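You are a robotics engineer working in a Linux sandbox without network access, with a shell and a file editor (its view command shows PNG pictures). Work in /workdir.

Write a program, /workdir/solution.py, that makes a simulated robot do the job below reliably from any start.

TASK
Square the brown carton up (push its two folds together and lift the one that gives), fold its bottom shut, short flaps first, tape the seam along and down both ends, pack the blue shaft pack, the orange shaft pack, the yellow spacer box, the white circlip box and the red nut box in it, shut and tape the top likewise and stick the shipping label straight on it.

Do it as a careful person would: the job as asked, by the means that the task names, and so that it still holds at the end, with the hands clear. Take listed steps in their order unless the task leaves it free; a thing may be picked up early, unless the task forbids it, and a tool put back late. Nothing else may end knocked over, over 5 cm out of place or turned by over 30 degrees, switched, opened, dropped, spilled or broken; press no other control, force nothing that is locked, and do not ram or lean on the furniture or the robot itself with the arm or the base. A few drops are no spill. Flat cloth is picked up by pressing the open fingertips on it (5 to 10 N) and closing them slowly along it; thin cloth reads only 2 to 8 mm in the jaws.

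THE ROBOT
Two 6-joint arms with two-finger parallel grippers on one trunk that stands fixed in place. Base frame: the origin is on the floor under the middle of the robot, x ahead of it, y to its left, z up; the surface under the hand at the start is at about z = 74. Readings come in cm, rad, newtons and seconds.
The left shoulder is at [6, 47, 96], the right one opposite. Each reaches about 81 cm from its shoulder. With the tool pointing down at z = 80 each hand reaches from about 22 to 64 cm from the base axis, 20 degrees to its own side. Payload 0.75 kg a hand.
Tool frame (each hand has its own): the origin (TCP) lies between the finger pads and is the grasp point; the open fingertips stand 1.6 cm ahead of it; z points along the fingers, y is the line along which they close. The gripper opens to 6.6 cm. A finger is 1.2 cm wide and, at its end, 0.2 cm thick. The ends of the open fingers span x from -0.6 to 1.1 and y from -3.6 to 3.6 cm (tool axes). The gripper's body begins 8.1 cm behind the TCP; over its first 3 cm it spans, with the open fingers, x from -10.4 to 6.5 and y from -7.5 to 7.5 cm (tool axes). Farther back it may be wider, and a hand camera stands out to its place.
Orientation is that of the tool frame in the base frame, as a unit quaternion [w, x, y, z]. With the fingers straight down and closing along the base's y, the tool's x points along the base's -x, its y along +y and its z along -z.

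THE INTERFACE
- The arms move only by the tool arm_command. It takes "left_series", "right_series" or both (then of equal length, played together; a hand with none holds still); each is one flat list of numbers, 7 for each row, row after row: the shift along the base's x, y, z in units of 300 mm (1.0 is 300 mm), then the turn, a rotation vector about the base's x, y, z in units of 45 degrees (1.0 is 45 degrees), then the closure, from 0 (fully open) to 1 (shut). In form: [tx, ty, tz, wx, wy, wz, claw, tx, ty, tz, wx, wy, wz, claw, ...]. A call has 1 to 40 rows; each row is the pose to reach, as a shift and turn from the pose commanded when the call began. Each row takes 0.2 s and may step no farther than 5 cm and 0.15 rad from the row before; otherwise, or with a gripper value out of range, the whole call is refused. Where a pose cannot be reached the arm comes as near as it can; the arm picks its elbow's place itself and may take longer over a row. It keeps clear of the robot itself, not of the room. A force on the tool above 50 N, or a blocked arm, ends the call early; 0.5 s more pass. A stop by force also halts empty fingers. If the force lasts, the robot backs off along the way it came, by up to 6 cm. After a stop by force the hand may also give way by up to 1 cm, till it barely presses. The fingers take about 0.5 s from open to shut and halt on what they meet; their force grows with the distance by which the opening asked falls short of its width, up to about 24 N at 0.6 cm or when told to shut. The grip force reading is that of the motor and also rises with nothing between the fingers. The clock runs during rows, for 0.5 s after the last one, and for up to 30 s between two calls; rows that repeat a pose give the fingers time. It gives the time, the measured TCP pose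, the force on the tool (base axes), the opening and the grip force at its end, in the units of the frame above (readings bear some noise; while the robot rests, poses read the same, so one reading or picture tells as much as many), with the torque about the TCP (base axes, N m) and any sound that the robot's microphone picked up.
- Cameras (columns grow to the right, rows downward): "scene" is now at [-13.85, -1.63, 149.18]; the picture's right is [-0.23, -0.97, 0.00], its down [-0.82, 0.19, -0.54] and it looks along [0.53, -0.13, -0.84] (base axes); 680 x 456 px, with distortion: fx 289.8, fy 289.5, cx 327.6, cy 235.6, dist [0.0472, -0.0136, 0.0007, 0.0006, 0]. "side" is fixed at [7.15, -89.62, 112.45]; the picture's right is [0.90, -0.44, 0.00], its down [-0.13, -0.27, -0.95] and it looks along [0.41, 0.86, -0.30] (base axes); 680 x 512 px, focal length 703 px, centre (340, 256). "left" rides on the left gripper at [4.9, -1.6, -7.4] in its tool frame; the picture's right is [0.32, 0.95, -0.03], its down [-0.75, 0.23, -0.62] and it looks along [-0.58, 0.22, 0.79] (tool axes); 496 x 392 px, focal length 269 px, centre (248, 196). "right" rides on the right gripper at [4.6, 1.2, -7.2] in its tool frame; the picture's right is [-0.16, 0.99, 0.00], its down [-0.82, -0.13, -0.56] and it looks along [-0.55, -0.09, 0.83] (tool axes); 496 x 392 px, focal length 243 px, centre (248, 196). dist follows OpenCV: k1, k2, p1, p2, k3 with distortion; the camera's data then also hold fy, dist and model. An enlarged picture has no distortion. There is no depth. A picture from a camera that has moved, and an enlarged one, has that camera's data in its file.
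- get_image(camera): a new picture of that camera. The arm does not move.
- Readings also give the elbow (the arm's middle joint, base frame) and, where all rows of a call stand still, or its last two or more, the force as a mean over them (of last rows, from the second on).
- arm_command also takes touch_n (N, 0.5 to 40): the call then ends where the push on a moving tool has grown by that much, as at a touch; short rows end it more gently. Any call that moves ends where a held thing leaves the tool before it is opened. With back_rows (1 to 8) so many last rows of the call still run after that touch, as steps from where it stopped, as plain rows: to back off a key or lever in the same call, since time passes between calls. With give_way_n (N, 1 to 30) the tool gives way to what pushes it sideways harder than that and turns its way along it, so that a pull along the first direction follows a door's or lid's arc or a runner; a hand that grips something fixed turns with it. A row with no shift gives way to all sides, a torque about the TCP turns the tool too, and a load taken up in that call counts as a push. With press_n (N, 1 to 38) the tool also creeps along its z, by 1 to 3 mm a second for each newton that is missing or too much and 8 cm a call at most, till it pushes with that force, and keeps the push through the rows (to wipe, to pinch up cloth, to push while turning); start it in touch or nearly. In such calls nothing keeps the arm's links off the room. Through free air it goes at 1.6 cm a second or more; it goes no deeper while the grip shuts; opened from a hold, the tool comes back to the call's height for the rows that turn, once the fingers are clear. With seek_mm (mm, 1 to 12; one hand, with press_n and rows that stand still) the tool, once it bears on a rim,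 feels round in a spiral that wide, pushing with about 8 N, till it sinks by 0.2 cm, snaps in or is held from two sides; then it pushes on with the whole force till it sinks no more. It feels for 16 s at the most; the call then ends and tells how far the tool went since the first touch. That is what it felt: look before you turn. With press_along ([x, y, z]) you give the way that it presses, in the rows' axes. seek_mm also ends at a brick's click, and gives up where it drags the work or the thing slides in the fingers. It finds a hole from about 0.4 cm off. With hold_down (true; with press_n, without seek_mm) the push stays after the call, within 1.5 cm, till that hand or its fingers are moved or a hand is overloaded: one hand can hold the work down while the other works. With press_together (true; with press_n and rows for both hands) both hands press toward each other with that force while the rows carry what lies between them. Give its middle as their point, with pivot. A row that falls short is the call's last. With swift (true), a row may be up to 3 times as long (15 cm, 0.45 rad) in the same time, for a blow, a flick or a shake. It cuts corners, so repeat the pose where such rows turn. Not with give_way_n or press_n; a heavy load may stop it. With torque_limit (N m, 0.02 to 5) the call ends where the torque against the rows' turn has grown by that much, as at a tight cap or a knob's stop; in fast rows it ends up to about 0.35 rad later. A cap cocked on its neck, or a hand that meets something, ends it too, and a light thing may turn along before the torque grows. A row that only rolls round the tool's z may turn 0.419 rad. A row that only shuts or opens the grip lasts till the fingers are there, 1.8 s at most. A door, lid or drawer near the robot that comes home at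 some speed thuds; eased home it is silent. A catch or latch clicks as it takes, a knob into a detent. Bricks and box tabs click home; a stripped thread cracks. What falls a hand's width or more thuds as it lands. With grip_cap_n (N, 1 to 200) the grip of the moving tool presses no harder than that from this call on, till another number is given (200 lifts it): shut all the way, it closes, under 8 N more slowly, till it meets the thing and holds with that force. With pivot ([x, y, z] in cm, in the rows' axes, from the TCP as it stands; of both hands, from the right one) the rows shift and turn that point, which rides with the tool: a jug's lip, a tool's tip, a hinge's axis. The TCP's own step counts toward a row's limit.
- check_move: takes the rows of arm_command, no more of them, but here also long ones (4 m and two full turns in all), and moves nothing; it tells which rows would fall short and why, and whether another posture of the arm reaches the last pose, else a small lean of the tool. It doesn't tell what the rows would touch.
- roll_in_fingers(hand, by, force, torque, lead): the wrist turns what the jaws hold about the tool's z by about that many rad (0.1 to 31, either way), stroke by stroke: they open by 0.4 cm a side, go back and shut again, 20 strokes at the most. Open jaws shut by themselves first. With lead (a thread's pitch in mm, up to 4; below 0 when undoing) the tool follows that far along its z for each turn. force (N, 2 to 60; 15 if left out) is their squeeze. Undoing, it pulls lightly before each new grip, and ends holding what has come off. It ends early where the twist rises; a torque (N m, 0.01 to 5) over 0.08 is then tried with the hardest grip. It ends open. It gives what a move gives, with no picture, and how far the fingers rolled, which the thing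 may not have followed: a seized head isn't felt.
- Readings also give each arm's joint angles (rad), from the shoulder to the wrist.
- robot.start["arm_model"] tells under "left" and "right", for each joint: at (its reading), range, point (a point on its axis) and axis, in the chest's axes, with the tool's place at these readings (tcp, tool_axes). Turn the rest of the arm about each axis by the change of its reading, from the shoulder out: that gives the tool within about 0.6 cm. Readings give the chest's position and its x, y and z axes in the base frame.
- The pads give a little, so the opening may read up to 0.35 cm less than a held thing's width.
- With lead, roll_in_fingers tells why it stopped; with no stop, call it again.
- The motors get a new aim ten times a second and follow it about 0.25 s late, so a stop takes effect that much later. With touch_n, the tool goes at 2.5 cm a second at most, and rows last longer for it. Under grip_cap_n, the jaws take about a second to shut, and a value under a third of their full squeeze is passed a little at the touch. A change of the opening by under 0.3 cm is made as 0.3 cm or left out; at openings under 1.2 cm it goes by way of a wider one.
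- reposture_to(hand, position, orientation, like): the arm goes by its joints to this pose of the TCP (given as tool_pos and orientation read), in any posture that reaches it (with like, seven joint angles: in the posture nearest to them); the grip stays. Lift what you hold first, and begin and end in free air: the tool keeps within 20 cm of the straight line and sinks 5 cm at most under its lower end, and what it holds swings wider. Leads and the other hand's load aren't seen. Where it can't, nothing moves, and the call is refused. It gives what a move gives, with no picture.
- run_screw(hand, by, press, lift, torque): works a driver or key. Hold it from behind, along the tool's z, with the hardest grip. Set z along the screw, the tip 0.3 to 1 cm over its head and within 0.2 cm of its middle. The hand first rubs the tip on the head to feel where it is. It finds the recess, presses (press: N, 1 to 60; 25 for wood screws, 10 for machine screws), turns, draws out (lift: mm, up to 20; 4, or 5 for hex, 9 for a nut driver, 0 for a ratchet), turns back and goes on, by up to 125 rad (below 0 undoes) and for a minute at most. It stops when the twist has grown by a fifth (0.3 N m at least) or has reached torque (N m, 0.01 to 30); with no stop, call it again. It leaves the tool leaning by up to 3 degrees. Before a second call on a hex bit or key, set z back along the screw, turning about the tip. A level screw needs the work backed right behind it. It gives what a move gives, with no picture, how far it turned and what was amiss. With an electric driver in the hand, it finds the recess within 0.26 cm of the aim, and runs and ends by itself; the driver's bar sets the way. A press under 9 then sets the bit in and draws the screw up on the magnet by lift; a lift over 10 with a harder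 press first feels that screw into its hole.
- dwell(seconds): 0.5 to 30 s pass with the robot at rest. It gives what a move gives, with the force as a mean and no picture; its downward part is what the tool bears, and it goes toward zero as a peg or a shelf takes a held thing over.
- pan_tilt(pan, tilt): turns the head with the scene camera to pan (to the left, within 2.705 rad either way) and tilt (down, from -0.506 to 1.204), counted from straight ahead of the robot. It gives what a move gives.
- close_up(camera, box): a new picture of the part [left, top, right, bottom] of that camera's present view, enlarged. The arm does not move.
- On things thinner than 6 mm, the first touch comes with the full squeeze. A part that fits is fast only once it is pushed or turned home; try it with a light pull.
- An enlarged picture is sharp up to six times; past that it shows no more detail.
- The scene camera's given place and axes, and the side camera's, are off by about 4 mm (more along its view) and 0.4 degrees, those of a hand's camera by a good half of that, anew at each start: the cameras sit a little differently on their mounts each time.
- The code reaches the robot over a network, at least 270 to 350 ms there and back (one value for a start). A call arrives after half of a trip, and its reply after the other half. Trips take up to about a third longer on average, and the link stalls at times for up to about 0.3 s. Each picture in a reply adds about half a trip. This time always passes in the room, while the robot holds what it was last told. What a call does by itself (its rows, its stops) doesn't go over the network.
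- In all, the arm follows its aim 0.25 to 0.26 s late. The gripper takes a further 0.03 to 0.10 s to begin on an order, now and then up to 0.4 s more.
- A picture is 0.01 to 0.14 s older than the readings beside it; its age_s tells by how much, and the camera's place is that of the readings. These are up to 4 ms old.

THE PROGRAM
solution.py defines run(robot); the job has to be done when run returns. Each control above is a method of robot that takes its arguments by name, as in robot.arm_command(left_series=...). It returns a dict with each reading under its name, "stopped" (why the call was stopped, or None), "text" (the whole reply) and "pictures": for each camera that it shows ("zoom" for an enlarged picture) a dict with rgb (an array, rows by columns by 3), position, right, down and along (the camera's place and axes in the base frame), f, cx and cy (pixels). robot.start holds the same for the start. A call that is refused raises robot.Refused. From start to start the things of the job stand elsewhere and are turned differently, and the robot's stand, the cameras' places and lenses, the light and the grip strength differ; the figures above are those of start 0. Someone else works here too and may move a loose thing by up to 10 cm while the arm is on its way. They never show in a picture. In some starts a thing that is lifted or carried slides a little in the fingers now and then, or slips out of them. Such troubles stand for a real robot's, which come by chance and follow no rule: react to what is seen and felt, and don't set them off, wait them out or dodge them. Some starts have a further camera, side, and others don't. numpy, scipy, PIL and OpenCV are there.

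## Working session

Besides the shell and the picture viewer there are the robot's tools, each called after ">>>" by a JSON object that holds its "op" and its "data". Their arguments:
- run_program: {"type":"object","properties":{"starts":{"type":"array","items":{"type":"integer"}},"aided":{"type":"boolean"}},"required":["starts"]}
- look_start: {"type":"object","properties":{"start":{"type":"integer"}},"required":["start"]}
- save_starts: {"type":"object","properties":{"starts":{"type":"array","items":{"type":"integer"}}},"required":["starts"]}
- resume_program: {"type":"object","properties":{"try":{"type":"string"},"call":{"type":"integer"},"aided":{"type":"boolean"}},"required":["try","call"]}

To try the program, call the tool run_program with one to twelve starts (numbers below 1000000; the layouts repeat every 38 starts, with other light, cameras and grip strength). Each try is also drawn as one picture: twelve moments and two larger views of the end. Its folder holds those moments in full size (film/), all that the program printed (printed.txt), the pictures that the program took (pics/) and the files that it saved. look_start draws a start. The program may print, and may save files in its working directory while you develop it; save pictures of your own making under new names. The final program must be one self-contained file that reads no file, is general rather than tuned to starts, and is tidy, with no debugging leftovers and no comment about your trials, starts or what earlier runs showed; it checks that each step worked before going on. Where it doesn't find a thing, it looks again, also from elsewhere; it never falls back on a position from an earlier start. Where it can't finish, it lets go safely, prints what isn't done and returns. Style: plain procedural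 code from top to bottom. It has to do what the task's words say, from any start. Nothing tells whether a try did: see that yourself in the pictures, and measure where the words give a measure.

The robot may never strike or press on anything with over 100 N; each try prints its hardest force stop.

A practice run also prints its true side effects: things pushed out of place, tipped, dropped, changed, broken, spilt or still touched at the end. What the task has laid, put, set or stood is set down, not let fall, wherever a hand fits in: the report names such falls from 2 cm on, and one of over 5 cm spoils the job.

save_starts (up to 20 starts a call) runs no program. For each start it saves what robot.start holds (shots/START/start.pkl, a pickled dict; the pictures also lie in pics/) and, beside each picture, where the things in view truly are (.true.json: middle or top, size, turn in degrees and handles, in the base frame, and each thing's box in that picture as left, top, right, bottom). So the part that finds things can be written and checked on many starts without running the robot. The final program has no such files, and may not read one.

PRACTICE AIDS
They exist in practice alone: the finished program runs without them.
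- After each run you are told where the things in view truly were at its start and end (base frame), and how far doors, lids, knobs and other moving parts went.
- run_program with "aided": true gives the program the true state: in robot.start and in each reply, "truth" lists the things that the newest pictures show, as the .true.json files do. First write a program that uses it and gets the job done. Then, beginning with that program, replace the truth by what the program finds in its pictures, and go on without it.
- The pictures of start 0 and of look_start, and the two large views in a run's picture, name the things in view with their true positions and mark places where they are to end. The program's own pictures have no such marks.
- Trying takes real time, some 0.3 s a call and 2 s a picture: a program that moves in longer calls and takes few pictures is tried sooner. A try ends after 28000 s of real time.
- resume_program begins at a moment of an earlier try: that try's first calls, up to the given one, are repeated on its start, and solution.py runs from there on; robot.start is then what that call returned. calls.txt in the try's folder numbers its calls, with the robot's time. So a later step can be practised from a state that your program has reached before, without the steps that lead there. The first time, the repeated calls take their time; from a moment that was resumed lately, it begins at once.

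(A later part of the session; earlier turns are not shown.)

```bash
cd /workdir && cat prog/n_run.py prog/dev.py exp/go.py && cat tools/ed.py && cat tools/dryall.sh
```

```text
# ------------------------------------------------------------------ the job

def back_away(hand):
    """Draws a hand back from what it is near."""
    for _ in range(4):
        if clearance(hand, arms[hand]["joints"][None], arms[hand]["opening"])[0] < 2.5:
            withdraw(hand, 5)


def free_hand(hand):
    """Puts back what a hand still holds, lets go of the rest and parks the arm."""
    name = arms[hand]["holds"]
    if name and gripped(hand, name) and carried_frame(hand)[0][2] > things[name][0][2] + 1:
        back_away(hand)
        put_down(hand, things[name])
    else:
        release(hand, min(float(reading(hand, "width")) + 2.5, FULL_OPENING))
        if name:
            note_place(name, things[name])
    back_away(hand)
    park(hand)


def free_hands():
    """Brings both hands clear after a step has gone wrong."""
    for action in [lambda: exert(left=0 * Z, right=0 * Z)] + [functools.partial(free_hand, hand) for hand in HANDS[::-1] * 2]:
        try:
            action()
        except Trouble as trouble:
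            note("RECOVERY", str(trouble))  # dev
            print(f"While clearing the hands: {trouble}.")


def run(robot):
    wake_up(robot)
    steps = [("finding the things", survey),
             ("making room", make_room),
             ("squaring the carton up", square_up),
             ("standing it on its top", lambda: carry_by_flaps(world["packing place"])),
             ("laying the tape gun ready", lambda: slide_gun(GUN_SLANT, 0.5)),
             ("bringing the carton to the taping place", lambda: carry_by_flaps(world["taping place"])),
             ("shutting and taping its bottom", seal),
             ("bringing it to the packing place", lambda: carry_by_ends(world["packing place"])),
             ("turning it over", lambda: carry_by_ends(world["packing place"], 1)),
             ("spreading its flaps", splay_flaps),
             *[(f"packing the {name}", functools.partial(pack, name)) for name in PACKS + BOXES],
             ("bringing it back to the taping place", lambda: carry_by_flaps(world["taping place"], 0.5, 7)),
             ("shutting and taping its top", seal),
             ("putting the tape gun back", lambda: slide_gun(-8, 2.5)),
             ("sticking the label on", stick_label)]
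    failures = 0
    steps = dev_steps(steps)  # dev
    while steps and failures < 5:
        try:
            steps[0][1]()
            steps, failures = steps[1:], 0
            DEV["left"] = len(steps); ckpt(steps[0][0] if steps else "DONE")  # dev
        except Trouble as trouble:
            dev_trouble(trouble)  # dev
            print(f"Trouble in {steps[0][0]}: {trouble}.")
            failures += 1
            free_hands()
    if steps:
        print("Not done: " + ", ".join(title for title, _ in steps) + ".")


# ---- dev only
import pickle, base64, json, builtins, time, traceback, zlib
np.set_printoptions(precision=2, suppress=True, linewidth=220)
DEV = {'n': 0, 'truth': {}, 'clock': 0}
_log = open('log.txt', 'w'); _jl = open('joints.txt', 'w')
def _f(a):
    if isinstance(a, (float, np.floating)): return f'{a:.2f}'
    if isinstance(a, dict): return '{' + ' '.join(f'{k}:{_f(v)}' for k, v in a.items()) + '}'
    if isinstance(a, (list, tuple)): return '(' + ' '.join(_f(v) for v in a) + ')'
    return str(a)
def note(*a): builtins.print(DEV['n'], *map(_f, a), file=_log, flush=True)
def dev_reply(control, r):
    DEV['n'] += 1; DEV['clock'] = r.get('clock', DEV['clock'])
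    link['sounds'] = link.get('sounds', '') + ' '.join(re.findall(r'heard.*', r['text']))
    for t in r.get('truth') or []: DEV['truth'][t['name']] = dict(t, n=DEV['n'])
    if control not in ('get_image', 'close_up', 'pan_tilt'):
        extra = [l[:170] for l in r['text'].split('\n') if l and not l.startswith(('clock', 'left_', 'right_', 'chest', 'head', 'left joints', 'right joints', 'stops so far'))]
        if extra: note('!', extra)
def dev_moved(hand, row, stop, options):
    builtins.print(json.dumps([DEV['n'], hand, list(row), list(joints_now(hand)), list(reading(hand, 'wrist_force')), bool(stop), bool(arms[hand]['exact']), bool(arms[hand]['holds'])]), file=_jl, flush=True)
    if np.abs(joints_now(hand) - row[6:12]).max() > 0.3 and not stop: note('OFF POSTURE', hand, joints_now(hand), row[6:12])
def dev_unreachable(hand, cut):
    o = postures_for(hand, cut[0], cut[1]); m = joint_margin(o); k = m.max(1).argmin()
    note('UNREACHABLE', hand, 'now', arms[hand]['joints'], 'worst', k, len(o), cut[0][k], o[k, 0], o[k, 1], 'first', o[0, 0], 'last', o[-1, 0])
def dev_state(): return dict(arms=arms, world=world, solids=solids, things=things, DEV=DEV, link={k: v for k, v in link.items() if k != 'robot'})
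def ckpt(name=''):
    pickle.dump(dev_state(), open(f"state_{DEV['n']}.pkl", 'wb')); note('CKPT', name, 't', DEV['clock'], 'cpu', time.process_time())
def dev_resume(robot):
    s = pickle.loads(zlib.decompress(base64.b64decode(STATE)))
    for k, v in s.items(): globals()[k].update(v)
    link['robot'] = robot
    for h in HANDS:
        if 'weight' not in arms[h]: let_go_of_load(h)
        arms[h]['strength'] = 126.0 if arms[h].get('strength', 117) == 117 else arms[h]['strength']
    world.setdefault('packed', {}); world.setdefault('corner angle', 2.0)
    if 'mat' not in world: note_table(np.array([42.1, -8.5, world['table']]), turn(Z, -94.6))
    globals()['wake_up'] = lambda robot: None
    if not things:
        old = dict(solids); solids.clear()
        for n, b in old.items():
            if n != 'feeder': note_place(n, b)
def dev_view(tag, view, **more):
    v = dict(view); v['rgb'] = cv2.imencode('.png', view['rgb'])[1]
    pickle.dump(dict(tag=tag, view={k: x for k, x in v.items() if k == 'rgb' or np.size(x) < 50}, **dev_state(), **more), open(f"view_{DEV['n']:04d}_{tag}.pkl", 'wb'))
def show(tag='', hands=HANDS):
    for h in hands:
        p, R = pose_now(h); pc, Rc, _ = pose_sent(h)
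        note(tag, h[0], 'p', p, 'dp', p - pc, 'dR', np.degrees(vector_of(R @ Rc.T)).round(1), 'F', reading(h, 'wrist_force'), 'w', reading(h, 'width'))
def angles(tag=''):
    T = DEV['truth']; c = T.get('brown carton')
    if c: note(tag, 'carton', c['centre'], c['yaw'], c['tilt'], '' if c['n'] == DEV['n'] else '(old)', {k[13:].replace(' flap', '').replace('bottom', 'B').replace('top', 'T').replace(' ', ''): str(t['now']) for k, t in sorted(T.items()) if 'now' in t and t['n'] == DEV['n'] and min(abs(t['now']), abs(t['now'] - 90)) > 1.5})
def dev_main(robot, job):
    try:
        if STATE: dev_resume(robot)
        for t in robot.start.get('truth') or []: DEV['truth'][t['name']] = dict(t, n=DEV['n'])
        job(robot)
    except Exception as e:
        note('CRASH', type(e).__name__, str(e)[:250], [f'{f.name}:{f.lineno}' for f in traceback.extract_tb(e.__traceback__)][1:])
        if 'Rb' in str(type(robot)): raise
    ckpt('end')
def dev_spotted(name, view, fit):
    t = DEV['truth'].get(name.replace('white ship', 'ship')); m, ax, half = things[name]; e = ''
    if t and t['n'] == DEV['n']:
        c = np.array(t['centre']) + (8 * heading(t['yaw']) + 0.3 * Z if name == CARTON else 0); d = m - c
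        e = ('err', d - DEV.get('gauge', 0), round((yaw_of(ax[:, 0]) - t['yaw'] + 45) % 90 - 45, 1))
        if name == CARTON and world['table felt'] and 'gauge' not in DEV: DEV['gauge'] = d
    if world['table felt']: note('spotted', name, view['camera'], fit[0], fit[1], m, round(yaw_of(ax[:, 0]), 1), *e)
def dev_gun(tag):
    look_closely(corners_of(*things[CARTON]), 25); g = DEV['truth'].get(GUN); snd = (link['sounds'].count('rip'), 'snap' * link['sounds'].count('snap'))
    M, B, _ = things[CARTON]; p, R = pose_now('right'); pc, Rc, _ = pose_sent('right'); w = arms['right']['working point']; c = DEV['truth'][CARTON]
    c = np.array(c['centre']) + DEV['gauge'] + 8.2 * heading(c['yaw'] + 90); r = ''
    if g and g['n'] == DEV['n']:
        C = np.array(g['centre']); d = unit(np.array(g['handles'][0]) - C); m, ax = carried_frame('right')
        z = unit(ax[:, 2] - d * (ax[:, 2] @ d)); a = -turn(z, -10.4) @ d; r = (C + 14.5 * a - 5.15 * np.cross(z, a) + DEV['gauge'] - M) @ B
    note(tag, 'true', r, 'model', (p + R @ w - M) @ B, 'sent', (pc + Rc @ w - M) @ B, 'w', reading('right', 'width'), 'carton', (c - M) @ B, *snd)
def dev_off(name, block):
    t = DEV['truth'].get(name.replace('white ship', 'ship'))
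    return ('off', (block[0] - t['centre'] - DEV['gauge']) @ block[1]) if t and t['n'] == DEV['n'] else ''
def dev_inside(hand):
    dev_view('inside', look(hand)); M, B, _ = things[CARTON]
    note('inside', [(n.split()[0], (t['centre'] + DEV['gauge'] - M) @ B, t['yaw'], t.get('tilt')) for n in PACKS + BOXES + ('shipping label',) for t in [DEV['truth'].get(n)] if t and t['n'] == DEV['n'] and length(t['centre'] - M) < 16])
def dev_steps(steps): return steps[len(steps) - DEV.get('left', len(steps)):]
def dev_trouble(e):
    note('TROUBLE', str(e)[:250], [f'{f.name}:{f.lineno}' for f in traceback.extract_tb(e.__traceback__)][1:]); ckpt('trouble')
    DEV['troubles'] = DEV.get('troubles', 0) + 1
    if 'Rb' in str(type(link['robot'])) or DEV['troubles'] > DEV.get('allow', 7): raise e
    dev_view('trouble', look_closely(np.array([45, 0, 78]), 32))
def dev_label(tag):
    p = pose_now('left')[0] if tag != 'stuck' else things[CARTON][0]
    dev_view('label', look_closely(p, 14)); t = DEV['truth'].get('shipping label'); M, B, _ = things[CARTON]
    if t and t['n'] == DEV['n']: note('label', tag, (t['centre'] + DEV['gauge'] - M) @ B, t['yaw'], t['tilt'], t['foot_top_z'] - M[2], 'carton', yaw_of(B[:, 0]))
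def dev_near(hand, name):
    old = things[name]; note('NEAR', name, confirmed(name, look(hand)), (things[name][0] - old[0]) @ old[1]); note_place(name, old)
def job(robot):
    DEV['allow']=DEV.get('troubles',0)+3
    whole(robot)
def sub(p, *pairs):
    import glob
    p=glob.glob('/workdir/prog/'+p+'_*.py')[0] if len(p)==1 else p; s=open(p).read()
    for a,b in zip(pairs[::2],pairs[1::2]):
        assert s.count(a)==1,(p,a,s.count(a)); s=s.replace(a,b)
    open(p,'w').write(s)
def redef(p, name, text):
    import glob,re
    p=glob.glob('/workdir/prog/'+p+'_*.py')[0]; s=open(p).read()
    m=re.search(r'^def '+name+r'\(.*?(?=\n\n\n|\n?\Z)',s,re.S|re.M); assert m,name
    s=s[:m.start()]+text.strip('\n')+s[m.end():] if text else s[:m.start()].rstrip('\n')+s[m.end():]
    open(p,'w').write(s)
#!/bin/bash
# dryall.sh exp.py [starts]: two processes; output sorted in /tmp/all.txt
cd /workdir; E=$1; shift; S=${@:-$(seq 0 37)}; export OMP_NUM_THREADS=1 OPENBLAS_NUM_THREADS=1; rm -f /tmp/dry_*.txt
echo $S | tr ' ' '\n' | xargs -P2 -I{} sh -c "timeout ${T:-200} python3 -u tools/dry3.py $E {} > /tmp/dry_{}.txt 2>&1"
for s in $S; do echo "[$s] $(sed 's/ shaft pack//; s/ spacer box\| circlip box\| nut box//; s/.run:[0-9]*., //g; s/.dev_trouble:[0-9]*., //; s/^ *//' /tmp/dry_$s.txt | tr '\n' ';')"; done > /tmp/all.txt
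```

```bash
cd /workdir && cat prog/a_core.py | head -330
```

```text
"""Squares a carton up, shuts and tapes its bottom, packs it, shuts and tapes its top, and labels it.

Lengths are in cm, forces in newtons and angles in degrees, but joint angles in rad.
A hand's pose is (point between the fingertips, tool axes as columns, opening).
A carton's axes are u (along it, toward the right arm), w (across it, away from the robot) and Z.
"""
import contextlib
import functools
import heapq
import itertools
import re

import cv2
import numpy as np
from scipy.optimize import least_squares
from scipy.spatial import cKDTree
from scipy.spatial.transform import Rotation

X, Y, Z = np.eye(3)
FLAT = np.array([1.0, 1.0, 0.0])
CUBE = np.array(list(itertools.product((-1.0, 1.0), repeat=3)))
HANDS = ("left", "right")
OTHER = {"left": "right", "right": "left"}
SIDE = {"left": 1.0, "right": -1.0}

link = {}     # the robot and its latest readings
arms = {}     # for each hand: where it was sent, how it is calibrated and what it holds
world = {}    # what has been found out about the workplace
things = {}   # where each thing was last seen, as a block: (middle, axes, half sizes)
solids = {}   # what the arms keep clear of: name -> list of blocks


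class Trouble(Exception):
    """A step did not work out."""


# ------------------------------------------------------------------ geometry

def unit(v):
    return np.asarray(v, float) / np.linalg.norm(v, axis=-1, keepdims=True)


def length(v):
    return np.linalg.norm(v, axis=-1)


def cos_sin(angle):
    return np.cos(np.radians(angle)), np.sin(np.radians(angle))


def matrix_of(rotation_vector):
    return Rotation.from_rotvec(rotation_vector).as_matrix()


def vector_of(rotation_matrix):
    return Rotation.from_matrix(rotation_matrix).as_rotvec()


def turn(axis, angle):
    return matrix_of(unit(axis) * np.radians(angle))


def angle_between(a, b):
    """Angle in rad between two sets of axes."""
    return np.arccos(np.clip(((a * b).sum((-1, -2)) - 1) / 2, -1, 1))


def heading(yaw):
    return np.array([*cos_sin(yaw), 0.0])


def yaw_of(direction):
    return np.degrees(np.arctan2(direction[1], direction[0]))


def corners_of(middle, axes, half):
    return middle + CUBE * half @ axes.T


def shift_between(block, other):
    """How far the corner of a block that moves most is from its place in the other."""
    return length(corners_of(*block) - corners_of(*other)).max()


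def in_frame(frame, tip, fingers, opening):
    """A pose that is given in the own frame of a thing."""
    return frame[0] + frame[1] @ tip, frame[1] @ fingers, opening


def lean(toward, angle):
    """Straight down, swung toward a level direction."""
    c, s = cos_sin(angle)
    return s * unit(toward) - c * Z


def tool(z, x=None, y=None):
    """Tool axes with the fingers along z and with x or y as near as can be to the one given."""
    z = unit(z)
    x = unit(np.cross(y, z) if x is None else x - z * (z @ x))
    return np.column_stack([x, np.cross(z, x), z])


# ------------------------------------------------------------------ the arms' model

UPPER_ARM, FOREARM, ELBOW_KINK = 30.59, 30.0, 0.196
TCP_TO_TIP = np.array([0.25, 0.0, 1.6])
WRIST_TO_TIP = TCP_TO_TIP + 19.97 * Z
FULL_OPENING = 6.6
JOINT_LOW = np.array([-3.054, -1.815, 0.58, -3.054, -1.832, -3.054])
JOINT_HIGH = np.array([3.054, 1.221, 3.0, 3.054, 2.199, 3.054])
JOINT_STIFFNESS = np.array([200.0, 250.0, 420.0, 110.0, 200.0, 20.0])
LOAD_FRICTION = np.array([0, 0.52, 0, 0, 0, 0])
AS_BUILT = np.zeros(11)   # a calibration: six joint offsets, the shoulder's shift and its tilt

# Balls (x, y, z from the fingertips, radius) that fill a finger and the rest of the hand.
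FINGER_BALLS = np.array([[0, 0.2, -0.4, 0.45], [0, 0.6, -2.6, 1.0], [-0.2, 1.1, -5.2, 1.7], [-0.2, 1.2, -7.8, 2.2]])
HAND_BALLS = np.array([[x, y, -11.0, 1.35] for x in (-2.2, 1.8) for y in (-6.2, -2.1, 2.1, 6.2)]
                      + [[4.6, -1.2, -9.6, 1.6], [4.6, 1.2, -9.6, 1.6], [-9.3, 0, -13.2, 3.0], [-4.5, 0, -15.5, 3.0],
                         [0, 0, -14.5, 3.3], [0, 0, -18.0, 3.3], [0, 0, -21.6, 3.5]])
FOREARM_BALLS = np.array([[0.22, 5.0], [0.45, 3.5], [0.65, 3.0], [0.82, 3.0], [1.0, 4.0]])   # share of the way to the elbow, radius


def shoulder(hand):
    return np.array([6.0, 47.0 * SIDE[hand], 96.0])


def joint_turn(axis, angles):
    i, j = (axis + 1) % 3, (axis + 2) % 3
    m = np.zeros(np.shape(angles) + (3, 3))
    m[..., axis, axis] = 1
    m[..., i, i] = m[..., j, j] = np.cos(angles)
    m[..., j, i] = np.sin(angles)
    m[..., i, j] = -m[..., j, i]
    return m


def arm_points(hand, joints, calibration=None):
    """Fingertip point, tool axes, wrist and elbow for one posture or for rows of postures."""
    cal = arms[hand]["calibration"] if calibration is None else calibration
    q = np.moveaxis(joints + cal[:6], -1, 0)
    waist = matrix_of([cal[9], cal[10], 0]) @ joint_turn(2, -SIDE[hand] * q[0])
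    elbow = shoulder(hand) + cal[6:9] + (waist @ joint_turn(1, q[1] + ELBOW_KINK))[..., 2] * UPPER_ARM
    forearm = waist @ joint_turn(1, q[1] + q[2])
    wrist = elbow + forearm[..., 2] * FOREARM
    axes = forearm @ joint_turn(2, -SIDE[hand] * q[3]) @ joint_turn(1, q[4]) @ joint_turn(2, -SIDE[hand] * q[5])
    return wrist + axes @ WRIST_TO_TIP, axes, wrist, elbow


def postures_for(hand, tips, axes):
    """Both wrist postures for each of n poses (n, 2, 6); too far a pose gives a straight elbow."""
    cal, sign = arms[hand]["calibration"], -SIDE[hand]
    base = matrix_of([cal[9], cal[10], 0])
    out = (tips - axes @ WRIST_TO_TIP - shoulder(hand) - cal[6:9]) @ base
    reach = np.clip(length(out), 1.0, UPPER_ARM + FOREARM - 1e-6)
    azimuth, slope = np.arctan2(out[:, 1], out[:, 0]), np.arctan2(length(out[:, :2]), out[:, 2])
    upper = slope - np.arccos((UPPER_ARM ** 2 + reach ** 2 - FOREARM ** 2) / (2 * UPPER_ARM * reach)) - ELBOW_KINK
    fore = slope + np.arccos((FOREARM ** 2 + reach ** 2 - UPPER_ARM ** 2) / (2 * FOREARM * reach))
    m = np.swapaxes(base @ joint_turn(2, azimuth) @ joint_turn(1, fore), 1, 2) @ axes
    both = [[sign * azimuth, upper, fore - upper, sign * np.arctan2(flip * m[:, 1, 2], flip * m[:, 0, 2]),
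             flip * np.arccos(np.clip(m[:, 2, 2], -1, 1)), sign * np.arctan2(flip * m[:, 2, 1], -flip * m[:, 2, 0])]
            for flip in (1, -1)]
    return (np.moveaxis(np.array(both), -1, 0) - cal[:6] + np.pi) % (2 * np.pi) - np.pi


def joint_margin(joints):
    return np.minimum(joints - JOINT_LOW, JOINT_HIGH - joints).min(-1)


def point_rates(hand, joints, offset):
    """A point that rides on the tool, and how far it goes per rad of each joint (n, 3, 6)."""
    tips, axes = arm_points(hand, joints[:, None] + 1e-5 * np.eye(7, 6))[:2]
    points = tips + axes @ offset
    return points[:, 6], np.swapaxes(points[:, :6] - points[:, 6:], 1, 2) / 1e-5


def arm_balls(hand, joints, opening, loaded=True):
    """Middles (n, k, 3) and radii (k) of balls that fill the hand, what it holds and the forearm."""
    tips, axes, wrist, elbow = arm_points(hand, joints)
    balls = np.vstack([FINGER_BALLS, FINGER_BALLS * [1, -1, 1, 1], HAND_BALLS] + [arms[hand]["load"]] * loaded)
    spread = np.outer(np.r_[[0.5] * 4, [-0.5] * 4, np.zeros(len(balls) - 8)], Y)
    on_hand = tips[:, None] + (balls[:, :3] + np.reshape(opening, (-1, 1, 1)) * spread) @ np.swapaxes(axes, 1, 2)
    on_forearm = wrist[:, None] + FOREARM_BALLS[:, :1] * (elbow - wrist)[:, None]
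    return np.concatenate([on_hand, on_forearm], 1), np.r_[balls[:, 3], FOREARM_BALLS[:, 1]]


def gap_to(points, blocks):
    """How far each point is from the nearest of the blocks; below zero inside."""
    if not blocks:
        return np.full(np.shape(points)[:-1], np.inf)
    middles, axes, halves = (np.array(part, float) for part in zip(*blocks))
    beyond = np.abs(np.swapaxes(axes, 1, 2) @ (np.reshape(points, (-1, 3)).T - middles[..., None])) - halves[..., None]
    return (np.sqrt((np.maximum(beyond, 0) ** 2).sum(1)) + np.minimum(beyond.max(1), 0)).min(0).reshape(np.shape(points)[:-1])


def all_but(*names):
    return [block for name in solids if name not in names for block in solids[name]]


def strength_to_spare(hand, tips, axes, weight):
    """How many kg cm more the shoulder could raise."""
    tips = tips - shoulder(hand)
    wrist = tips - axes @ WRIST_TO_TIP
    elbow_out = length(wrist * FLAT) / 2 - wrist[..., 2] * np.sqrt(np.abs((UPPER_ARM / length(wrist)) ** 2 - 0.25))
    return arms[hand]["strength"] - 0.83 * elbow_out - length((0.89 * wrist + (0.36 + 0.136 * weight) * tips) * FLAT)


def clearance(hand, joints, opening, ignore=()):
    """For each posture, the least gap between the arm and the table, the robot and all solids."""
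    points, radii = arm_balls(hand, joints, opening)
    x, y, z = np.moveaxis(points, -1, 0)
    platform = np.hypot(np.maximum(x - 18, 0), np.maximum(z - 83.5, 0))
    turrets = np.hypot(np.maximum(np.hypot(x - 6, np.abs(y) - 47) - 8.7, 0), np.maximum(z - 98, 0))
    gaps = [platform - 1.2, turrets - 1.2, gap_to(points, all_but(*ignore))]
    if "table" not in ignore:
        gaps.append(z - world["table"])
    if OTHER[hand] not in ignore:
        other = arms[OTHER[hand]]
        others, other_radii = arm_balls(OTHER[hand], other["joints"][None], other["opening"])
        squares = (points ** 2).sum(-1)[..., None] + (others[0] ** 2).sum(-1) - 2 * points @ others[0].T
        gaps.append((np.sqrt(np.abs(squares)) - other_radii).min(-1))
    return (np.min(gaps, 0) - radii).min(-1)


def strength_along(hand, joints):
    """The least strength that the shoulder has to spare wherever it rises on a way. Its friction helps it to hold and to lower far more."""
    rising = joints[1:][np.diff(joints[:, 1]) < -0.002]
    return strength_to_spare(hand, *arm_points(hand, rising)[:2], arms[hand]["weight"]).min(initial=99)


# ------------------------------------------------------------------ talking to the robot

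def ask(control, **arguments):
    reply = getattr(link["robot"], control)(**arguments)
    dev_reply(control, reply)  # dev
    if "left_tool_pos" in reply:
        link["readings"] = {key: value for key, value in reply.items() if key.startswith(HANDS)}
    return reply


def reading(hand, name):
    return np.array(link["readings"][f"{hand}_{name}"], float)


def joints_now(hand):
    return np.delete(reading(hand, "joint angles"), 2)


def pose_now(hand):
    return arm_points(hand, joints_now(hand))[:2]


def pose_sent(hand):
    return (*arm_points(hand, arms[hand]["joints"])[:2], arms[hand]["opening"])


def as_command(hand, joints):
    """The TCP pose that the robot has to be told in order to aim its motors at these joint angles."""
    tips, axes = arm_points(hand, joints, AS_BUILT)[:2]
    return tips - axes @ TCP_TO_TIP, axes


def joint_lag(hand, joints, way):
    """How far weight and friction leave each joint from its aim, by the way (-1 to 1) that it last turned."""
    levers = -point_rates(hand, np.atleast_2d(joints), -15 * Z)[1][:, 2].reshape(joints.shape)
    falling = [3.5, 4.2, 11.6, 5.7, 6.4, 3.3] + levers * [0, 0.86, 0.12, 1.3, 0.6, 0]
    rising = [-3.9, -9.3, -7.7, -4.4, -4.6, -4.3] + levers * [0, 0.27, 0.13, 1.2, 0.5, 0]
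    return (falling * (1 - way) + rising * (1 + way)) / 2000


def restate_command(hand):
    """Makes the commanded pose known exactly, as it is not after a stop, and tells whether that worked."""
    arm = arms[hand]
    aim = arm["joints"] - joint_lag(hand, arm["joints"], arm["way"])
    point, axes = as_command(hand, aim)
    try:
        reply = ask("reposture_to", hand=hand, position=point.tolist(), like=np.insert(aim, 2, 0).tolist(),
                    orientation=np.roll(Rotation.from_matrix(axes).as_quat(), 1).tolist())
    except link["robot"].Refused:
        return False
    arm.update(command=(point, axes), exact=True)
    if reply["stopped"]:
        take_stock(hand)
    return arm["exact"]


def take_stock(hand):
    """After a stop the arm is told to stay where it is."""
    joints, way = joints_now(hand), np.zeros(6)
    arms[hand].update(joints=joints, way=way, push=np.zeros(3), exact=False,
                      command=as_command(hand, joints - joint_lag(hand, joints, way)))


def between(rows, places):
    """Rows read off at fractional row numbers."""
    low = np.minimum(places.astype(int), len(rows) - 2)
    share = (places - low).reshape((-1,) + (1,) * (rows.ndim - 1))
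    return rows[low] * (1 - share) + rows[low + 1] * share


def split_steps(sizes):
    """Fractional row numbers that cut each step into as many parts as its size asks for."""
    return np.concatenate([[0.0]] + [k + np.arange(1, n + 1) / n for k, n in enumerate(sizes.astype(int) + 1)])


def keep_point_straight(hand, joints, places):
    """In-between postures whose first three joints keep the hand's working point on its straight line."""
    offset = arms[hand]["working point"]
    wanted = between(point_rates(hand, joints, offset)[0], places)
    joints = between(joints, places)
    for _ in range(5):
        points, rates = point_rates(hand, joints, offset)
        rates_t = np.swapaxes(rates[..., :3], 1, 2)
        joints[:, :3] += np.linalg.solve(rates_t @ rates[..., :3] + np.eye(3), rates_t @ (wanted - points)[..., None])[..., 0]
    return joints


def motor_rows(hand, joints, openings, push):
    """Rows of: motor aims, joints, ways of turning, push and opening."""
    arm = arms[hand]
    ways = [arm["way"]]
    for change in np.diff(joints, axis=0):
        ways.append(np.clip(ways[-1] + change / 0.003, -1, 1))
    pushes = np.linspace(arm["push"], arm["push"] if push is None else push, len(joints))
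    torques = arm["weight"] * point_rates(hand, joints, arm["weight point"])[1][:, 2] * (1 - LOAD_FRICTION * ways)
    torques += np.einsum("ni,nij->nj", pushes, point_rates(hand, joints, arm["working point"])[1])
    bend = torques / 100 / JOINT_STIFFNESS
    return np.column_stack([joints - joint_lag(hand, joints, np.array(ways)) + bend, joints, ways, pushes, openings])


def follow(paths, push=None, **options):
```

```bash
cd /workdir && sed -n 331,600p prog/a_core.py; cat prog/i_take.py
```

```text
    """Takes the arms along {hand: (rows of joints, openings)}, which begin where they stand.

    push is {hand: force}: what the hand is to exert by the end, and from then on.
    """
    places = split_steps(np.max([np.abs(np.diff(joints, axis=0)).max(1) for joints, _ in paths.values()], 0) / 0.13)
    rows = {hand: motor_rows(hand, keep_point_straight(hand, joints, places), between(openings, places), (push or {}).get(hand))
            for hand, (joints, openings) in paths.items()}
    sizes = []
    for hand in paths:
        points, axes = as_command(hand, rows[hand][:, :6])
        points[0], axes[0] = arms[hand]["command"]
        sizes += [length(np.diff(points, axis=0)) / 4.6, angle_between(axes[1:], axes[:-1]) / 0.14]
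    places = split_steps(np.max(sizes, 0))[1:]
    rows = {hand: between(rows[hand], places) for hand in paths}
    done = 0
    while done < len(places):
        commands = {hand: as_command(hand, rows[hand][done:done + 40, :6]) for hand in paths}
        near = np.all([angle_between(commands[hand][1], arms[hand]["command"][1]) < 2.9 for hand in paths], 0)
        count = len(near) if near.all() else int(near.argmin())
        series = {}
        for hand, (points, axes) in commands.items():
            point, start = arms[hand]["command"]
            closure = np.clip(1 - rows[hand][done:done + 40, 21] / FULL_OPENING, 0, 1)
            table = np.column_stack([(points - point) / 30, vector_of(axes @ start.T) / (np.pi / 4), closure])
            series[f"{hand}_series"] = table[:count].ravel().tolist()
        reply = ask("arm_command", **series, **options)
        stop = reply["stopped"] or " ".join(re.findall(r"\w+ hand out of reach.*", reply["text"]))
        nearest = sum(np.abs(rows[hand][done:done + count, 6:12] - joints_now(hand)).sum(1) for hand in paths).argmin()
        count = min([count] + [max(int(row), nearest + 1) for row in re.findall(r"in row (\d+)", stop)])
        done += count
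        for hand, (points, axes) in commands.items():
            row = rows[hand][done - 1]
            arms[hand].update(command=(points[count - 1], axes[count - 1]), joints=row[6:12], way=row[12:18], push=row[18:21], opening=row[21])
            dev_moved(hand, row, stop, options)  # dev
        if stop:
            return go_on_after(stop, {hand: rows[hand][done - 1:] for hand in paths}, options)


def go_on_after(stop, rows, options):
    """Takes up the remaining rows after a harmless stop: a flap has left the fingers, or the wrist hangs in its stretched posture."""
    named, count = [hand for hand in HANDS if f"{hand} hand" in stop], len(next(iter(rows.values())))
    rows = {**{hand: motor_rows(hand, np.tile(arms[hand]["joints"], (count, 1)), [arms[hand]["opening"]] * count, None) for hand in named}, **rows}
    for hand in rows:
        take_stock(hand)
    if "from this posture" in stop:
        for hand in named:
            arms[hand].update(joints=rows[hand][0, 6:12], way=rows[hand][0, 12:18])
            if abs(joints_now(hand)[4]) > 0.15 or not restate_command(hand):
                raise Trouble(stop)
    elif "left the tool" not in stop or any(arms[hand]["holds"] for hand in named):
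        raise Trouble(stop)
    for hand in rows:
        arms[hand]["push"] = rows[hand][0, 18:21]
    rows = {hand: rest[min(1, len(rest) - 1):] for hand, rest in rows.items()}
    follow({hand: (np.vstack([arms[hand]["joints"], rest[:, 6:12]]), np.r_[arms[hand]["opening"], rest[:, 21]]) for hand, rest in rows.items()},
           {hand: rest[-1, 18:21] for hand, rest in rows.items()}, **options)


# ------------------------------------------------------------------ moving

def waypoints(routes, step=2.0, swing=7.0):
    """Cuts {hand: poses} into equally many short steps: {hand: (points, axes, openings)}."""
    counts = [max(max(length(poses[k + 1][0] - poses[k][0]) / step, np.degrees(angle_between(poses[k + 1][1], poses[k][1])) / swing)
                  for poses in routes.values()) for k in range(len(next(iter(routes.values()))) - 1)]
    places = split_steps(np.array(counts) * 0.999)
    low = np.minimum(places.astype(int), len(counts) - 1)
    cut = {}
    for hand, poses in routes.items():
        points, axes, openings = (np.array(part, float) for part in zip(*poses))
        turns = vector_of(axes[1:] @ np.swapaxes(axes[:-1], 1, 2))
        cut[hand] = (between(points, places), matrix_of(turns[low] * (places - low)[:, None]) @ axes[low], between(openings, places))
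    return cut


def joint_path(hand, points, axes, start=None, slack=6.0):
    """The smoothest rows of joints through the waypoints, or None.

    The wrist may change over to its other posture where that turns the tool off its course by less than slack.
    """
    options = postures_for(hand, points, axes)
    margins = joint_margin(options)
    unfit = np.where(margins < 0.015, np.inf, np.maximum(0.15 - margins, 0))
    if np.isinf(unfit[1:].min(1)).any():
        return None
    before, after = options[:-1, :, None], options[1:, None]
    halfway = arm_points(hand, (before + after) / 2)[1]
    off = np.degrees(angle_between(halfway, axes[:-1, None, None]) + angle_between(halfway, axes[1:, None, None])
                     - angle_between(axes[:-1], axes[1:])[:, None, None]) / 2
    steps = np.where(off > slack, np.inf, np.abs(after - before).sum(-1) + 0.2 * off)
    if start is None:
        total = unfit[0] + 0.2 * np.abs(options[0] - arms[hand]["joints"]).sum(-1)
    else:
        total = np.where(np.arange(2) == np.abs(options[0] - start).sum(-1).argmin(), 0.0, np.inf)
    came_from = []
    for k in range(len(steps)):
        sums = total[:, None] + steps[k]
        came_from.append(sums.argmin(0))
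        total = sums.min(0) + unfit[k + 1]
    if np.isinf(total.min()):
        return None
    choices = [total.argmin()]
    for origin in came_from[::-1]:
        choices.append(origin[choices[-1]])
    joints = options[np.arange(len(options)), choices[::-1]]
    if start is not None:
        joints[0] = start
    return joints


def room_along(hand, poses, ignore=(), slack=6.0):
    """The least gap that the arm would have, to things or to its joints' ends, on straight lines through the poses; -99 if it cannot follow them."""
    points, axes, openings = waypoints({hand: poses + poses[-1:]}, 3.0, 10.0)[hand]
    joints = joint_path(hand, points, axes, slack=slack)
    return -99.0 if joints is None else np.minimum(clearance(hand, joints, openings, ignore), 12 * joint_margin(joints) - 0.5).min()


def most_room(hand, options, route, ignore=(), enough=1.5):
    """The first of the options whose route(*option) leaves the arm enough room, or else the one that leaves most: (room, option)."""
    rooms = []
    for option in options:
        rooms.append((room_along(hand, route(*option), ignore), option))
        if rooms[-1][0] >= enough:
            break
    return max(rooms, key=lambda pair: pair[0])


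def roomiest(hand, options, route, ignore=()):
    room, option = most_room(hand, options, route, ignore)
    note("roomiest", hand, room, option)  # dev
    if room < -1:
        raise Trouble(f"the {hand} hand has no room")
    return option


def move(step=2.0, swing=7.0, hold=0, slack=6.0, push=None, options=None, **goals):
    """Straight moves of one hand or both through lists of poses, step cm and swing degrees to a row at most."""
    routes = {hand: [pose_sent(hand)] + poses for hand, poses in goals.items()}
    longest = max(map(len, routes.values())) + hold
    cut = waypoints({hand: poses + poses[-1:] * (longest - len(poses)) for hand, poses in routes.items()}, step, swing)
    paths = {hand: (joint_path(hand, points, axes, arms[hand]["joints"], slack), openings) for hand, (points, axes, openings) in cut.items()}
    for hand, (joints, _) in paths.items():
        if joints is None:
            dev_unreachable(hand, cut[hand])  # dev
            raise Trouble(f"the {hand} arm does not reach")
    follow(paths, push, **(options or {}))


def shifted(hand, shift, opening=None):
    """The pose that a hand was sent to, shifted."""
    point, axes, present = pose_sent(hand)
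    return point + shift, axes, present if opening is None else opening


def withdraw(hand, far):
    """Moves a hand up and out, by the way that leaves it most room."""
    back = -pose_sent(hand)[1][:, 2]
    ways = [unit(way) for way in (back + Z, Z, back + 0.2 * Z, Z + 0.5 * X, Z + unit(shoulder(hand) - pose_sent(hand)[0]))]
    way = max(ways, key=lambda way: sum(min(room_along(hand, [shifted(hand, gone * way)]), gone / 2) for gone in np.linspace(1, far, 4)))
    move(step=1, **{hand: [shifted(hand, far * way)]})


def set_jaws(opening, hands, squeeze=200):
    rows = 5 if squeeze < 24 else 3
    move(hold=rows, options={"grip_cap_n": squeeze}, **{hand: [shifted(hand, 0, opening)] for hand in hands})


def exert(**pushes):
    """Lets hands that touch something push on it with these forces."""
    move(hold=4, push=pushes, **{hand: [pose_sent(hand)] for hand in pushes})


def joint_line(corners, step):
    corners = np.array(corners)
    return between(corners, split_steps(np.abs(np.diff(corners, axis=0) * [1.5, 1.5, 1.2, 1, 1, 1]).max(1) / step))


def raised(hand, joints, up, back):
    """A posture with the wrist higher and nearer to the shoulder, and the hand turned much as before."""
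    tip, axes, wrist, _ = arm_points(hand, joints)
    options = postures_for(hand, (tip + up * Z - back * unit((wrist - shoulder(hand)) * FLAT))[None], axes[None])[0]
    return np.clip(options[np.abs(options - joints).sum(1).argmin()], JOINT_LOW + 0.05, JOINT_HIGH - 0.05)


def travel_to_posture(hand, goal, opening):
    """Goes through free air to a posture, by way of one or two higher ones where something is in between."""
    arm = arms[hand]
    start, widest = arm["joints"], max(opening, arm["opening"])
    if np.allclose(start, goal, atol=1e-3) and opening == arm["opening"]:
        return
    ends = clearance(hand, np.array([start, goal]), widest)
    if not arm["exact"] and ends[0] > 2.5:
        restate_command(hand)
    chance = np.random.default_rng(0)
    candidates = [[start, goal]]
    for size in np.linspace(6, 30, 150):
        first, second = (raised(hand, end, *chance.uniform([0, -0.3], 1) * size) for end in (start, goal))
        middle = raised(hand, start + (goal - start) * chance.uniform(0, 1, 6), *chance.uniform([0, -0.5], 1) * size)
        candidates += [[start, middle, goal], [start, first, second, goal], [start, first, middle, second, goal]]
    candidates.sort(key=lambda corners: np.abs(np.diff(corners, axis=0)).max(1).sum())

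    def keeps_clear(joints):
        gone = np.r_[0, np.cumsum(np.abs(np.diff(joints, axis=0)).max(1))]
        near_ends = np.minimum(ends[0] + 4 * gone, ends[1] + 4 * (gone[-1] - gone))
        return (clearance(hand, joints, widest) >= np.minimum(wanted, near_ends - dip)).all()

    for wanted, dip, strength in ((2.4, 0.2, 0), (1.2, 0.2, -3), (0.6, 0.9, -5.4)):
        for corners in candidates:
            joints = joint_line(corners, 0.12)
            if keeps_clear(joints) and keeps_clear(joint_line(corners, 0.025)) and (not arm["weight"] or strength_along(hand, joints) > strength):
                gaps, strides = clearance(hand, joints, widest), length(np.diff(arm_points(hand, joints)[0], axis=0))
                joints = between(joints, split_steps(strides / np.maximum(np.minimum(gaps[:-1], gaps[1:]) / 2, 1.5)))
                openings = np.interp(np.arange(len(joints)), [0, min(4, len(joints) - 1)], [arm["opening"], opening])
                follow({hand: (joints, openings)})
                if not arm["exact"] or np.abs(joints_now(hand) - goal).max() > 0.5:
                    restate_command(hand)
                return
    note("no way", hand, start, goal, ends)  # dev
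    raise Trouble(f"the {hand} arm finds no free way")


def travel(hand, poses, slack=6.0):
    """Goes through free air to the first pose, in a posture from which the others can be followed."""
    points, axes, _ = waypoints({hand: poses + poses[-1:]}, 3.0, 10.0)[hand]
    joints = joint_path(hand, points, axes, slack=slack)
    if joints is None:
        dev_unreachable(hand, (points, axes))  # dev
        raise Trouble(f"the {hand} arm does not reach")
    travel_to_posture(hand, joints[0], poses[0][2])


def park(hand):
    """Takes an arm out of the scene camera's view of the table."""
    travel_to_posture(hand, np.array([-0.25, -0.5, 1.75, 0.0, 1.3, 0.0]), arms[hand]["opening"])


def let_go_of_load(hand):
    arms[hand].update({"holds": None, "load": np.zeros((0, 4)), "working point": np.zeros(3), "weight point": np.zeros(3), "weight": 0.0})


def wake_up(robot):
    for table in (link, arms, world, things, solids):
        table.clear()
    link.update(robot=robot, readings={key: value for key, value in robot.start.items() if key.startswith(HANDS)})
    world.update({"table": 74.0, "table felt": False, "camera": np.zeros(6), "casts": {}, "packed": {}, "corner angle": 2.0,
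                  "upper flaps": OPEN, "lower flaps": OPEN})
    for hand in HANDS:
        arms[hand] = {"calibration": AS_BUILT, "opening": FULL_OPENING, "strength": 126.0}
        let_go_of_load(hand)
        take_stock(hand)
        restate_command(hand)
    for hand in HANDS:
        park(hand)
# ------------------------------------------------------------------ taking things and setting them down

GUN_GRIP, GUN_ROLLER, GUN_HANDLE = np.array([-3.3, -1.7, -1.4]), np.array([14.5, -5.15, 0.0]), 2.4
GUN_SLANT = 38   # leaning so, the fingers lie along enough of the handle to hold it against the roller's push
WEIGHTS = {**dict.fromkeys(PACKS, 5.5), **dict.fromkeys(BOXES, 1.5), GUN: 3.5, LABEL: 0.0}
SQUEEZES = {**dict.fromkeys(PACKS, 20), **dict.fromkeys(BOXES, 12), GUN: 200}


def check_unmoved(hand, name):
    """Looks at a thing from the hand that is about to take it."""
    if not (confirmed(name, look(hand)) or confirmed(name, look_closely(corners_of(*things[name]), 5))):
        raise Trouble(f"the {name} was moved")


def gripped(hand, name):
    width = GUN_HANDLE if name == GUN else 2 * things[name][2][1]
    return -1.0 < reading(hand, "width") - width < 1.4


def balls_of(blocks):
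    """Rows of x, y, z and radius of balls that fill the blocks."""
    return np.array([[*(middle + way * axes[:, 0]), length(half[1:])] for middle, axes, half in blocks
                     for way in np.linspace(-1, 1, int(half[0] / half[1]) + 1) * (half[0] - half[1])])


def note_grip(hand, name, frame):
    """Notes that a hand holds a thing whose middle and axes are now as the frame gives them."""
    (tip, fingers), (middle, axes) = pose_now(hand), frame[:2]
    balls = balls_of(gun_blocks(middle, axes) if name == GUN else [(middle, axes, things[name][2])])
    balls[:, :3] = (balls[:, :3] - tip) @ fingers
    arms[hand].update({"holds": name, "grip": ((tip - middle) @ axes, axes.T @ fingers), "load": balls, "weight": WEIGHTS[name],
                       "weight point": (middle - tip) @ fingers, "working point": (middle + axes @ GUN_ROLLER * (name == GUN) - tip) @ fingers})
    solids.pop(name, None)


def close_on(hand, name):
    """Shuts the jaws on a thing, which squares itself up between them."""
    if pose_now(hand)[0][2] > pose_sent(hand)[0][2] + 0.8:
        raise Trouble(f"the fingers do not get round the {name}")
    set_jaws(0, [hand], SQUEEZES[name])
    show("grip " + name, [hand])  # dev
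    if not gripped(hand, name):
        raise Trouble(f"the {name} is not in the jaws")
    (tip, fingers), (middle, axes, half) = pose_now(hand), things[name]
    squared = matrix_of(np.cross(axes[:, 1], fingers[:, 1]) * np.sign(axes[:, 1] @ fingers[:, 1])) @ axes
    offset = (tip - middle) @ axes * [1, 0, 1] + GUN_GRIP * Y * (name == GUN)
    note_grip(hand, name, (tip - squared @ offset, squared))
    things[name] = middle + (tip - squared @ offset - middle) * FLAT, turn(Z, yaw_of(squared[:, 0])), half


def grasp(hand, name, route):
    """Grips a thing. route() gives the poses that lead to the grip, from where the thing was last seen."""
    travel(hand, route())
    check_unmoved(hand, name)
    move(**{hand: route()[1:2]})
    dev_near(hand, name)  # dev
    move(step=0.7, hold=1, **{hand: route()[2:]})
    close_on(hand, name)


def take(hand, name, route):
    """Grips a thing and lifts it."""
    grasp(hand, name, route)
    move(step=0.5, hold=2, **{hand: [shifted(hand, 2 * Z)]})
    show("trial", [hand]); note("strength", strength_to_spare(hand, *pose_now(hand), WEIGHTS[name]), arms[hand]["strength"])  # dev
    if pose_now(hand)[0][2] < pose_sent(hand)[0][2] - 1.2:
        arms[hand]["strength"] -= 6 + min(strength_to_spare(hand, *pose_now(hand), WEIGHTS[name]), 6)
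        move(step=0.5, **{hand: [shifted(hand, -2 * Z)]})
        raise Trouble(f"the {name} is too heavy at this reach")
    move(step=0.8, **{hand: [shifted(hand, (8 if name == GUN else 3) * Z)]})
    show("lifted", [hand])  # dev
    if not gripped(hand, name):
        raise Trouble(f"the {name} has slipped out")


def holding_at(hand, frame):
    """The pose that brings what a hand holds to this middle and these axes."""
    return in_frame(frame, *arms[hand]["grip"], arms[hand]["opening"])


def carried_frame(hand):
    (tip, fingers), (offset, grip) = pose_now(hand), arms[hand]["grip"]
    return tip - fingers @ grip.T @ offset, fingers @ grip.T


def see_in_hand(hand):
    """Corrects the noted grip by a picture, since a thing may slide or swing between the pads."""
    name, (middle, axes), grip = arms[hand]["holds"], carried_frame(hand), arms[hand]["grip"][0]
    if not gripped(hand, name):
        raise Trouble(f"the {name} has slipped out")

    def block(numbers):
        turned = axes @ matrix_of(np.radians(numbers[3:]))
        return middle + axes @ (grip + numbers[:3]) - turned @ grip, turned, things[name][2]

    def shape(numbers):
        return looks_of(name, block(numbers))[0]

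    guesses = [np.array([0, 0, 0, 0, swing, 0]) for swing in (0, 6, -6, 12, -12, 18, -18, 25, -25, 33, -33)]
    view = look_closely(np.vstack(shape(guesses[0])), 5)
    hidden = hidden_part(view, as_parts(solids[CARTON]) if middle[2] < things[CARTON][0][2] + 5 else ())
    numbers, agreement, seen = best_fit(view, name.split()[0], hidden, shape, guesses, [0.5, 0.1, 0.4, 2, 8, 4 if name == GUN else 0.5])
    dev_view("held", view, parts=shape(numbers)); note("in hand", name, numbers, agreement, seen, dev_off(name, block(numbers)))  # dev
    if agreement > 0.65 and seen > 0.25:
        note_grip(hand, name, block(numbers))


def put_down(hand, block):
    """Sets what a hand holds on the table, to lie like this block."""
    route = [holding_at(hand, (block[0] + up * Z, block[1])) for up in (10 if arms[hand]["holds"] == GUN else 5, 3, 0)]
    travel(hand, route)
    move(step=1, **{hand: route[1:2]})
    move(step=0.5, hold=1, **{hand: route[2:]})
    leave(hand, block)


def leave(hand, block):
    note_place(arms[hand]["holds"], block)
    release(hand, FULL_OPENING)
    withdraw(hand, 7)


def release(hand, opening):
    let_go_of_load(hand)
    move(hold=1, **{hand: [pose_sent(hand)]})
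    set_jaws(opening, [hand])
```

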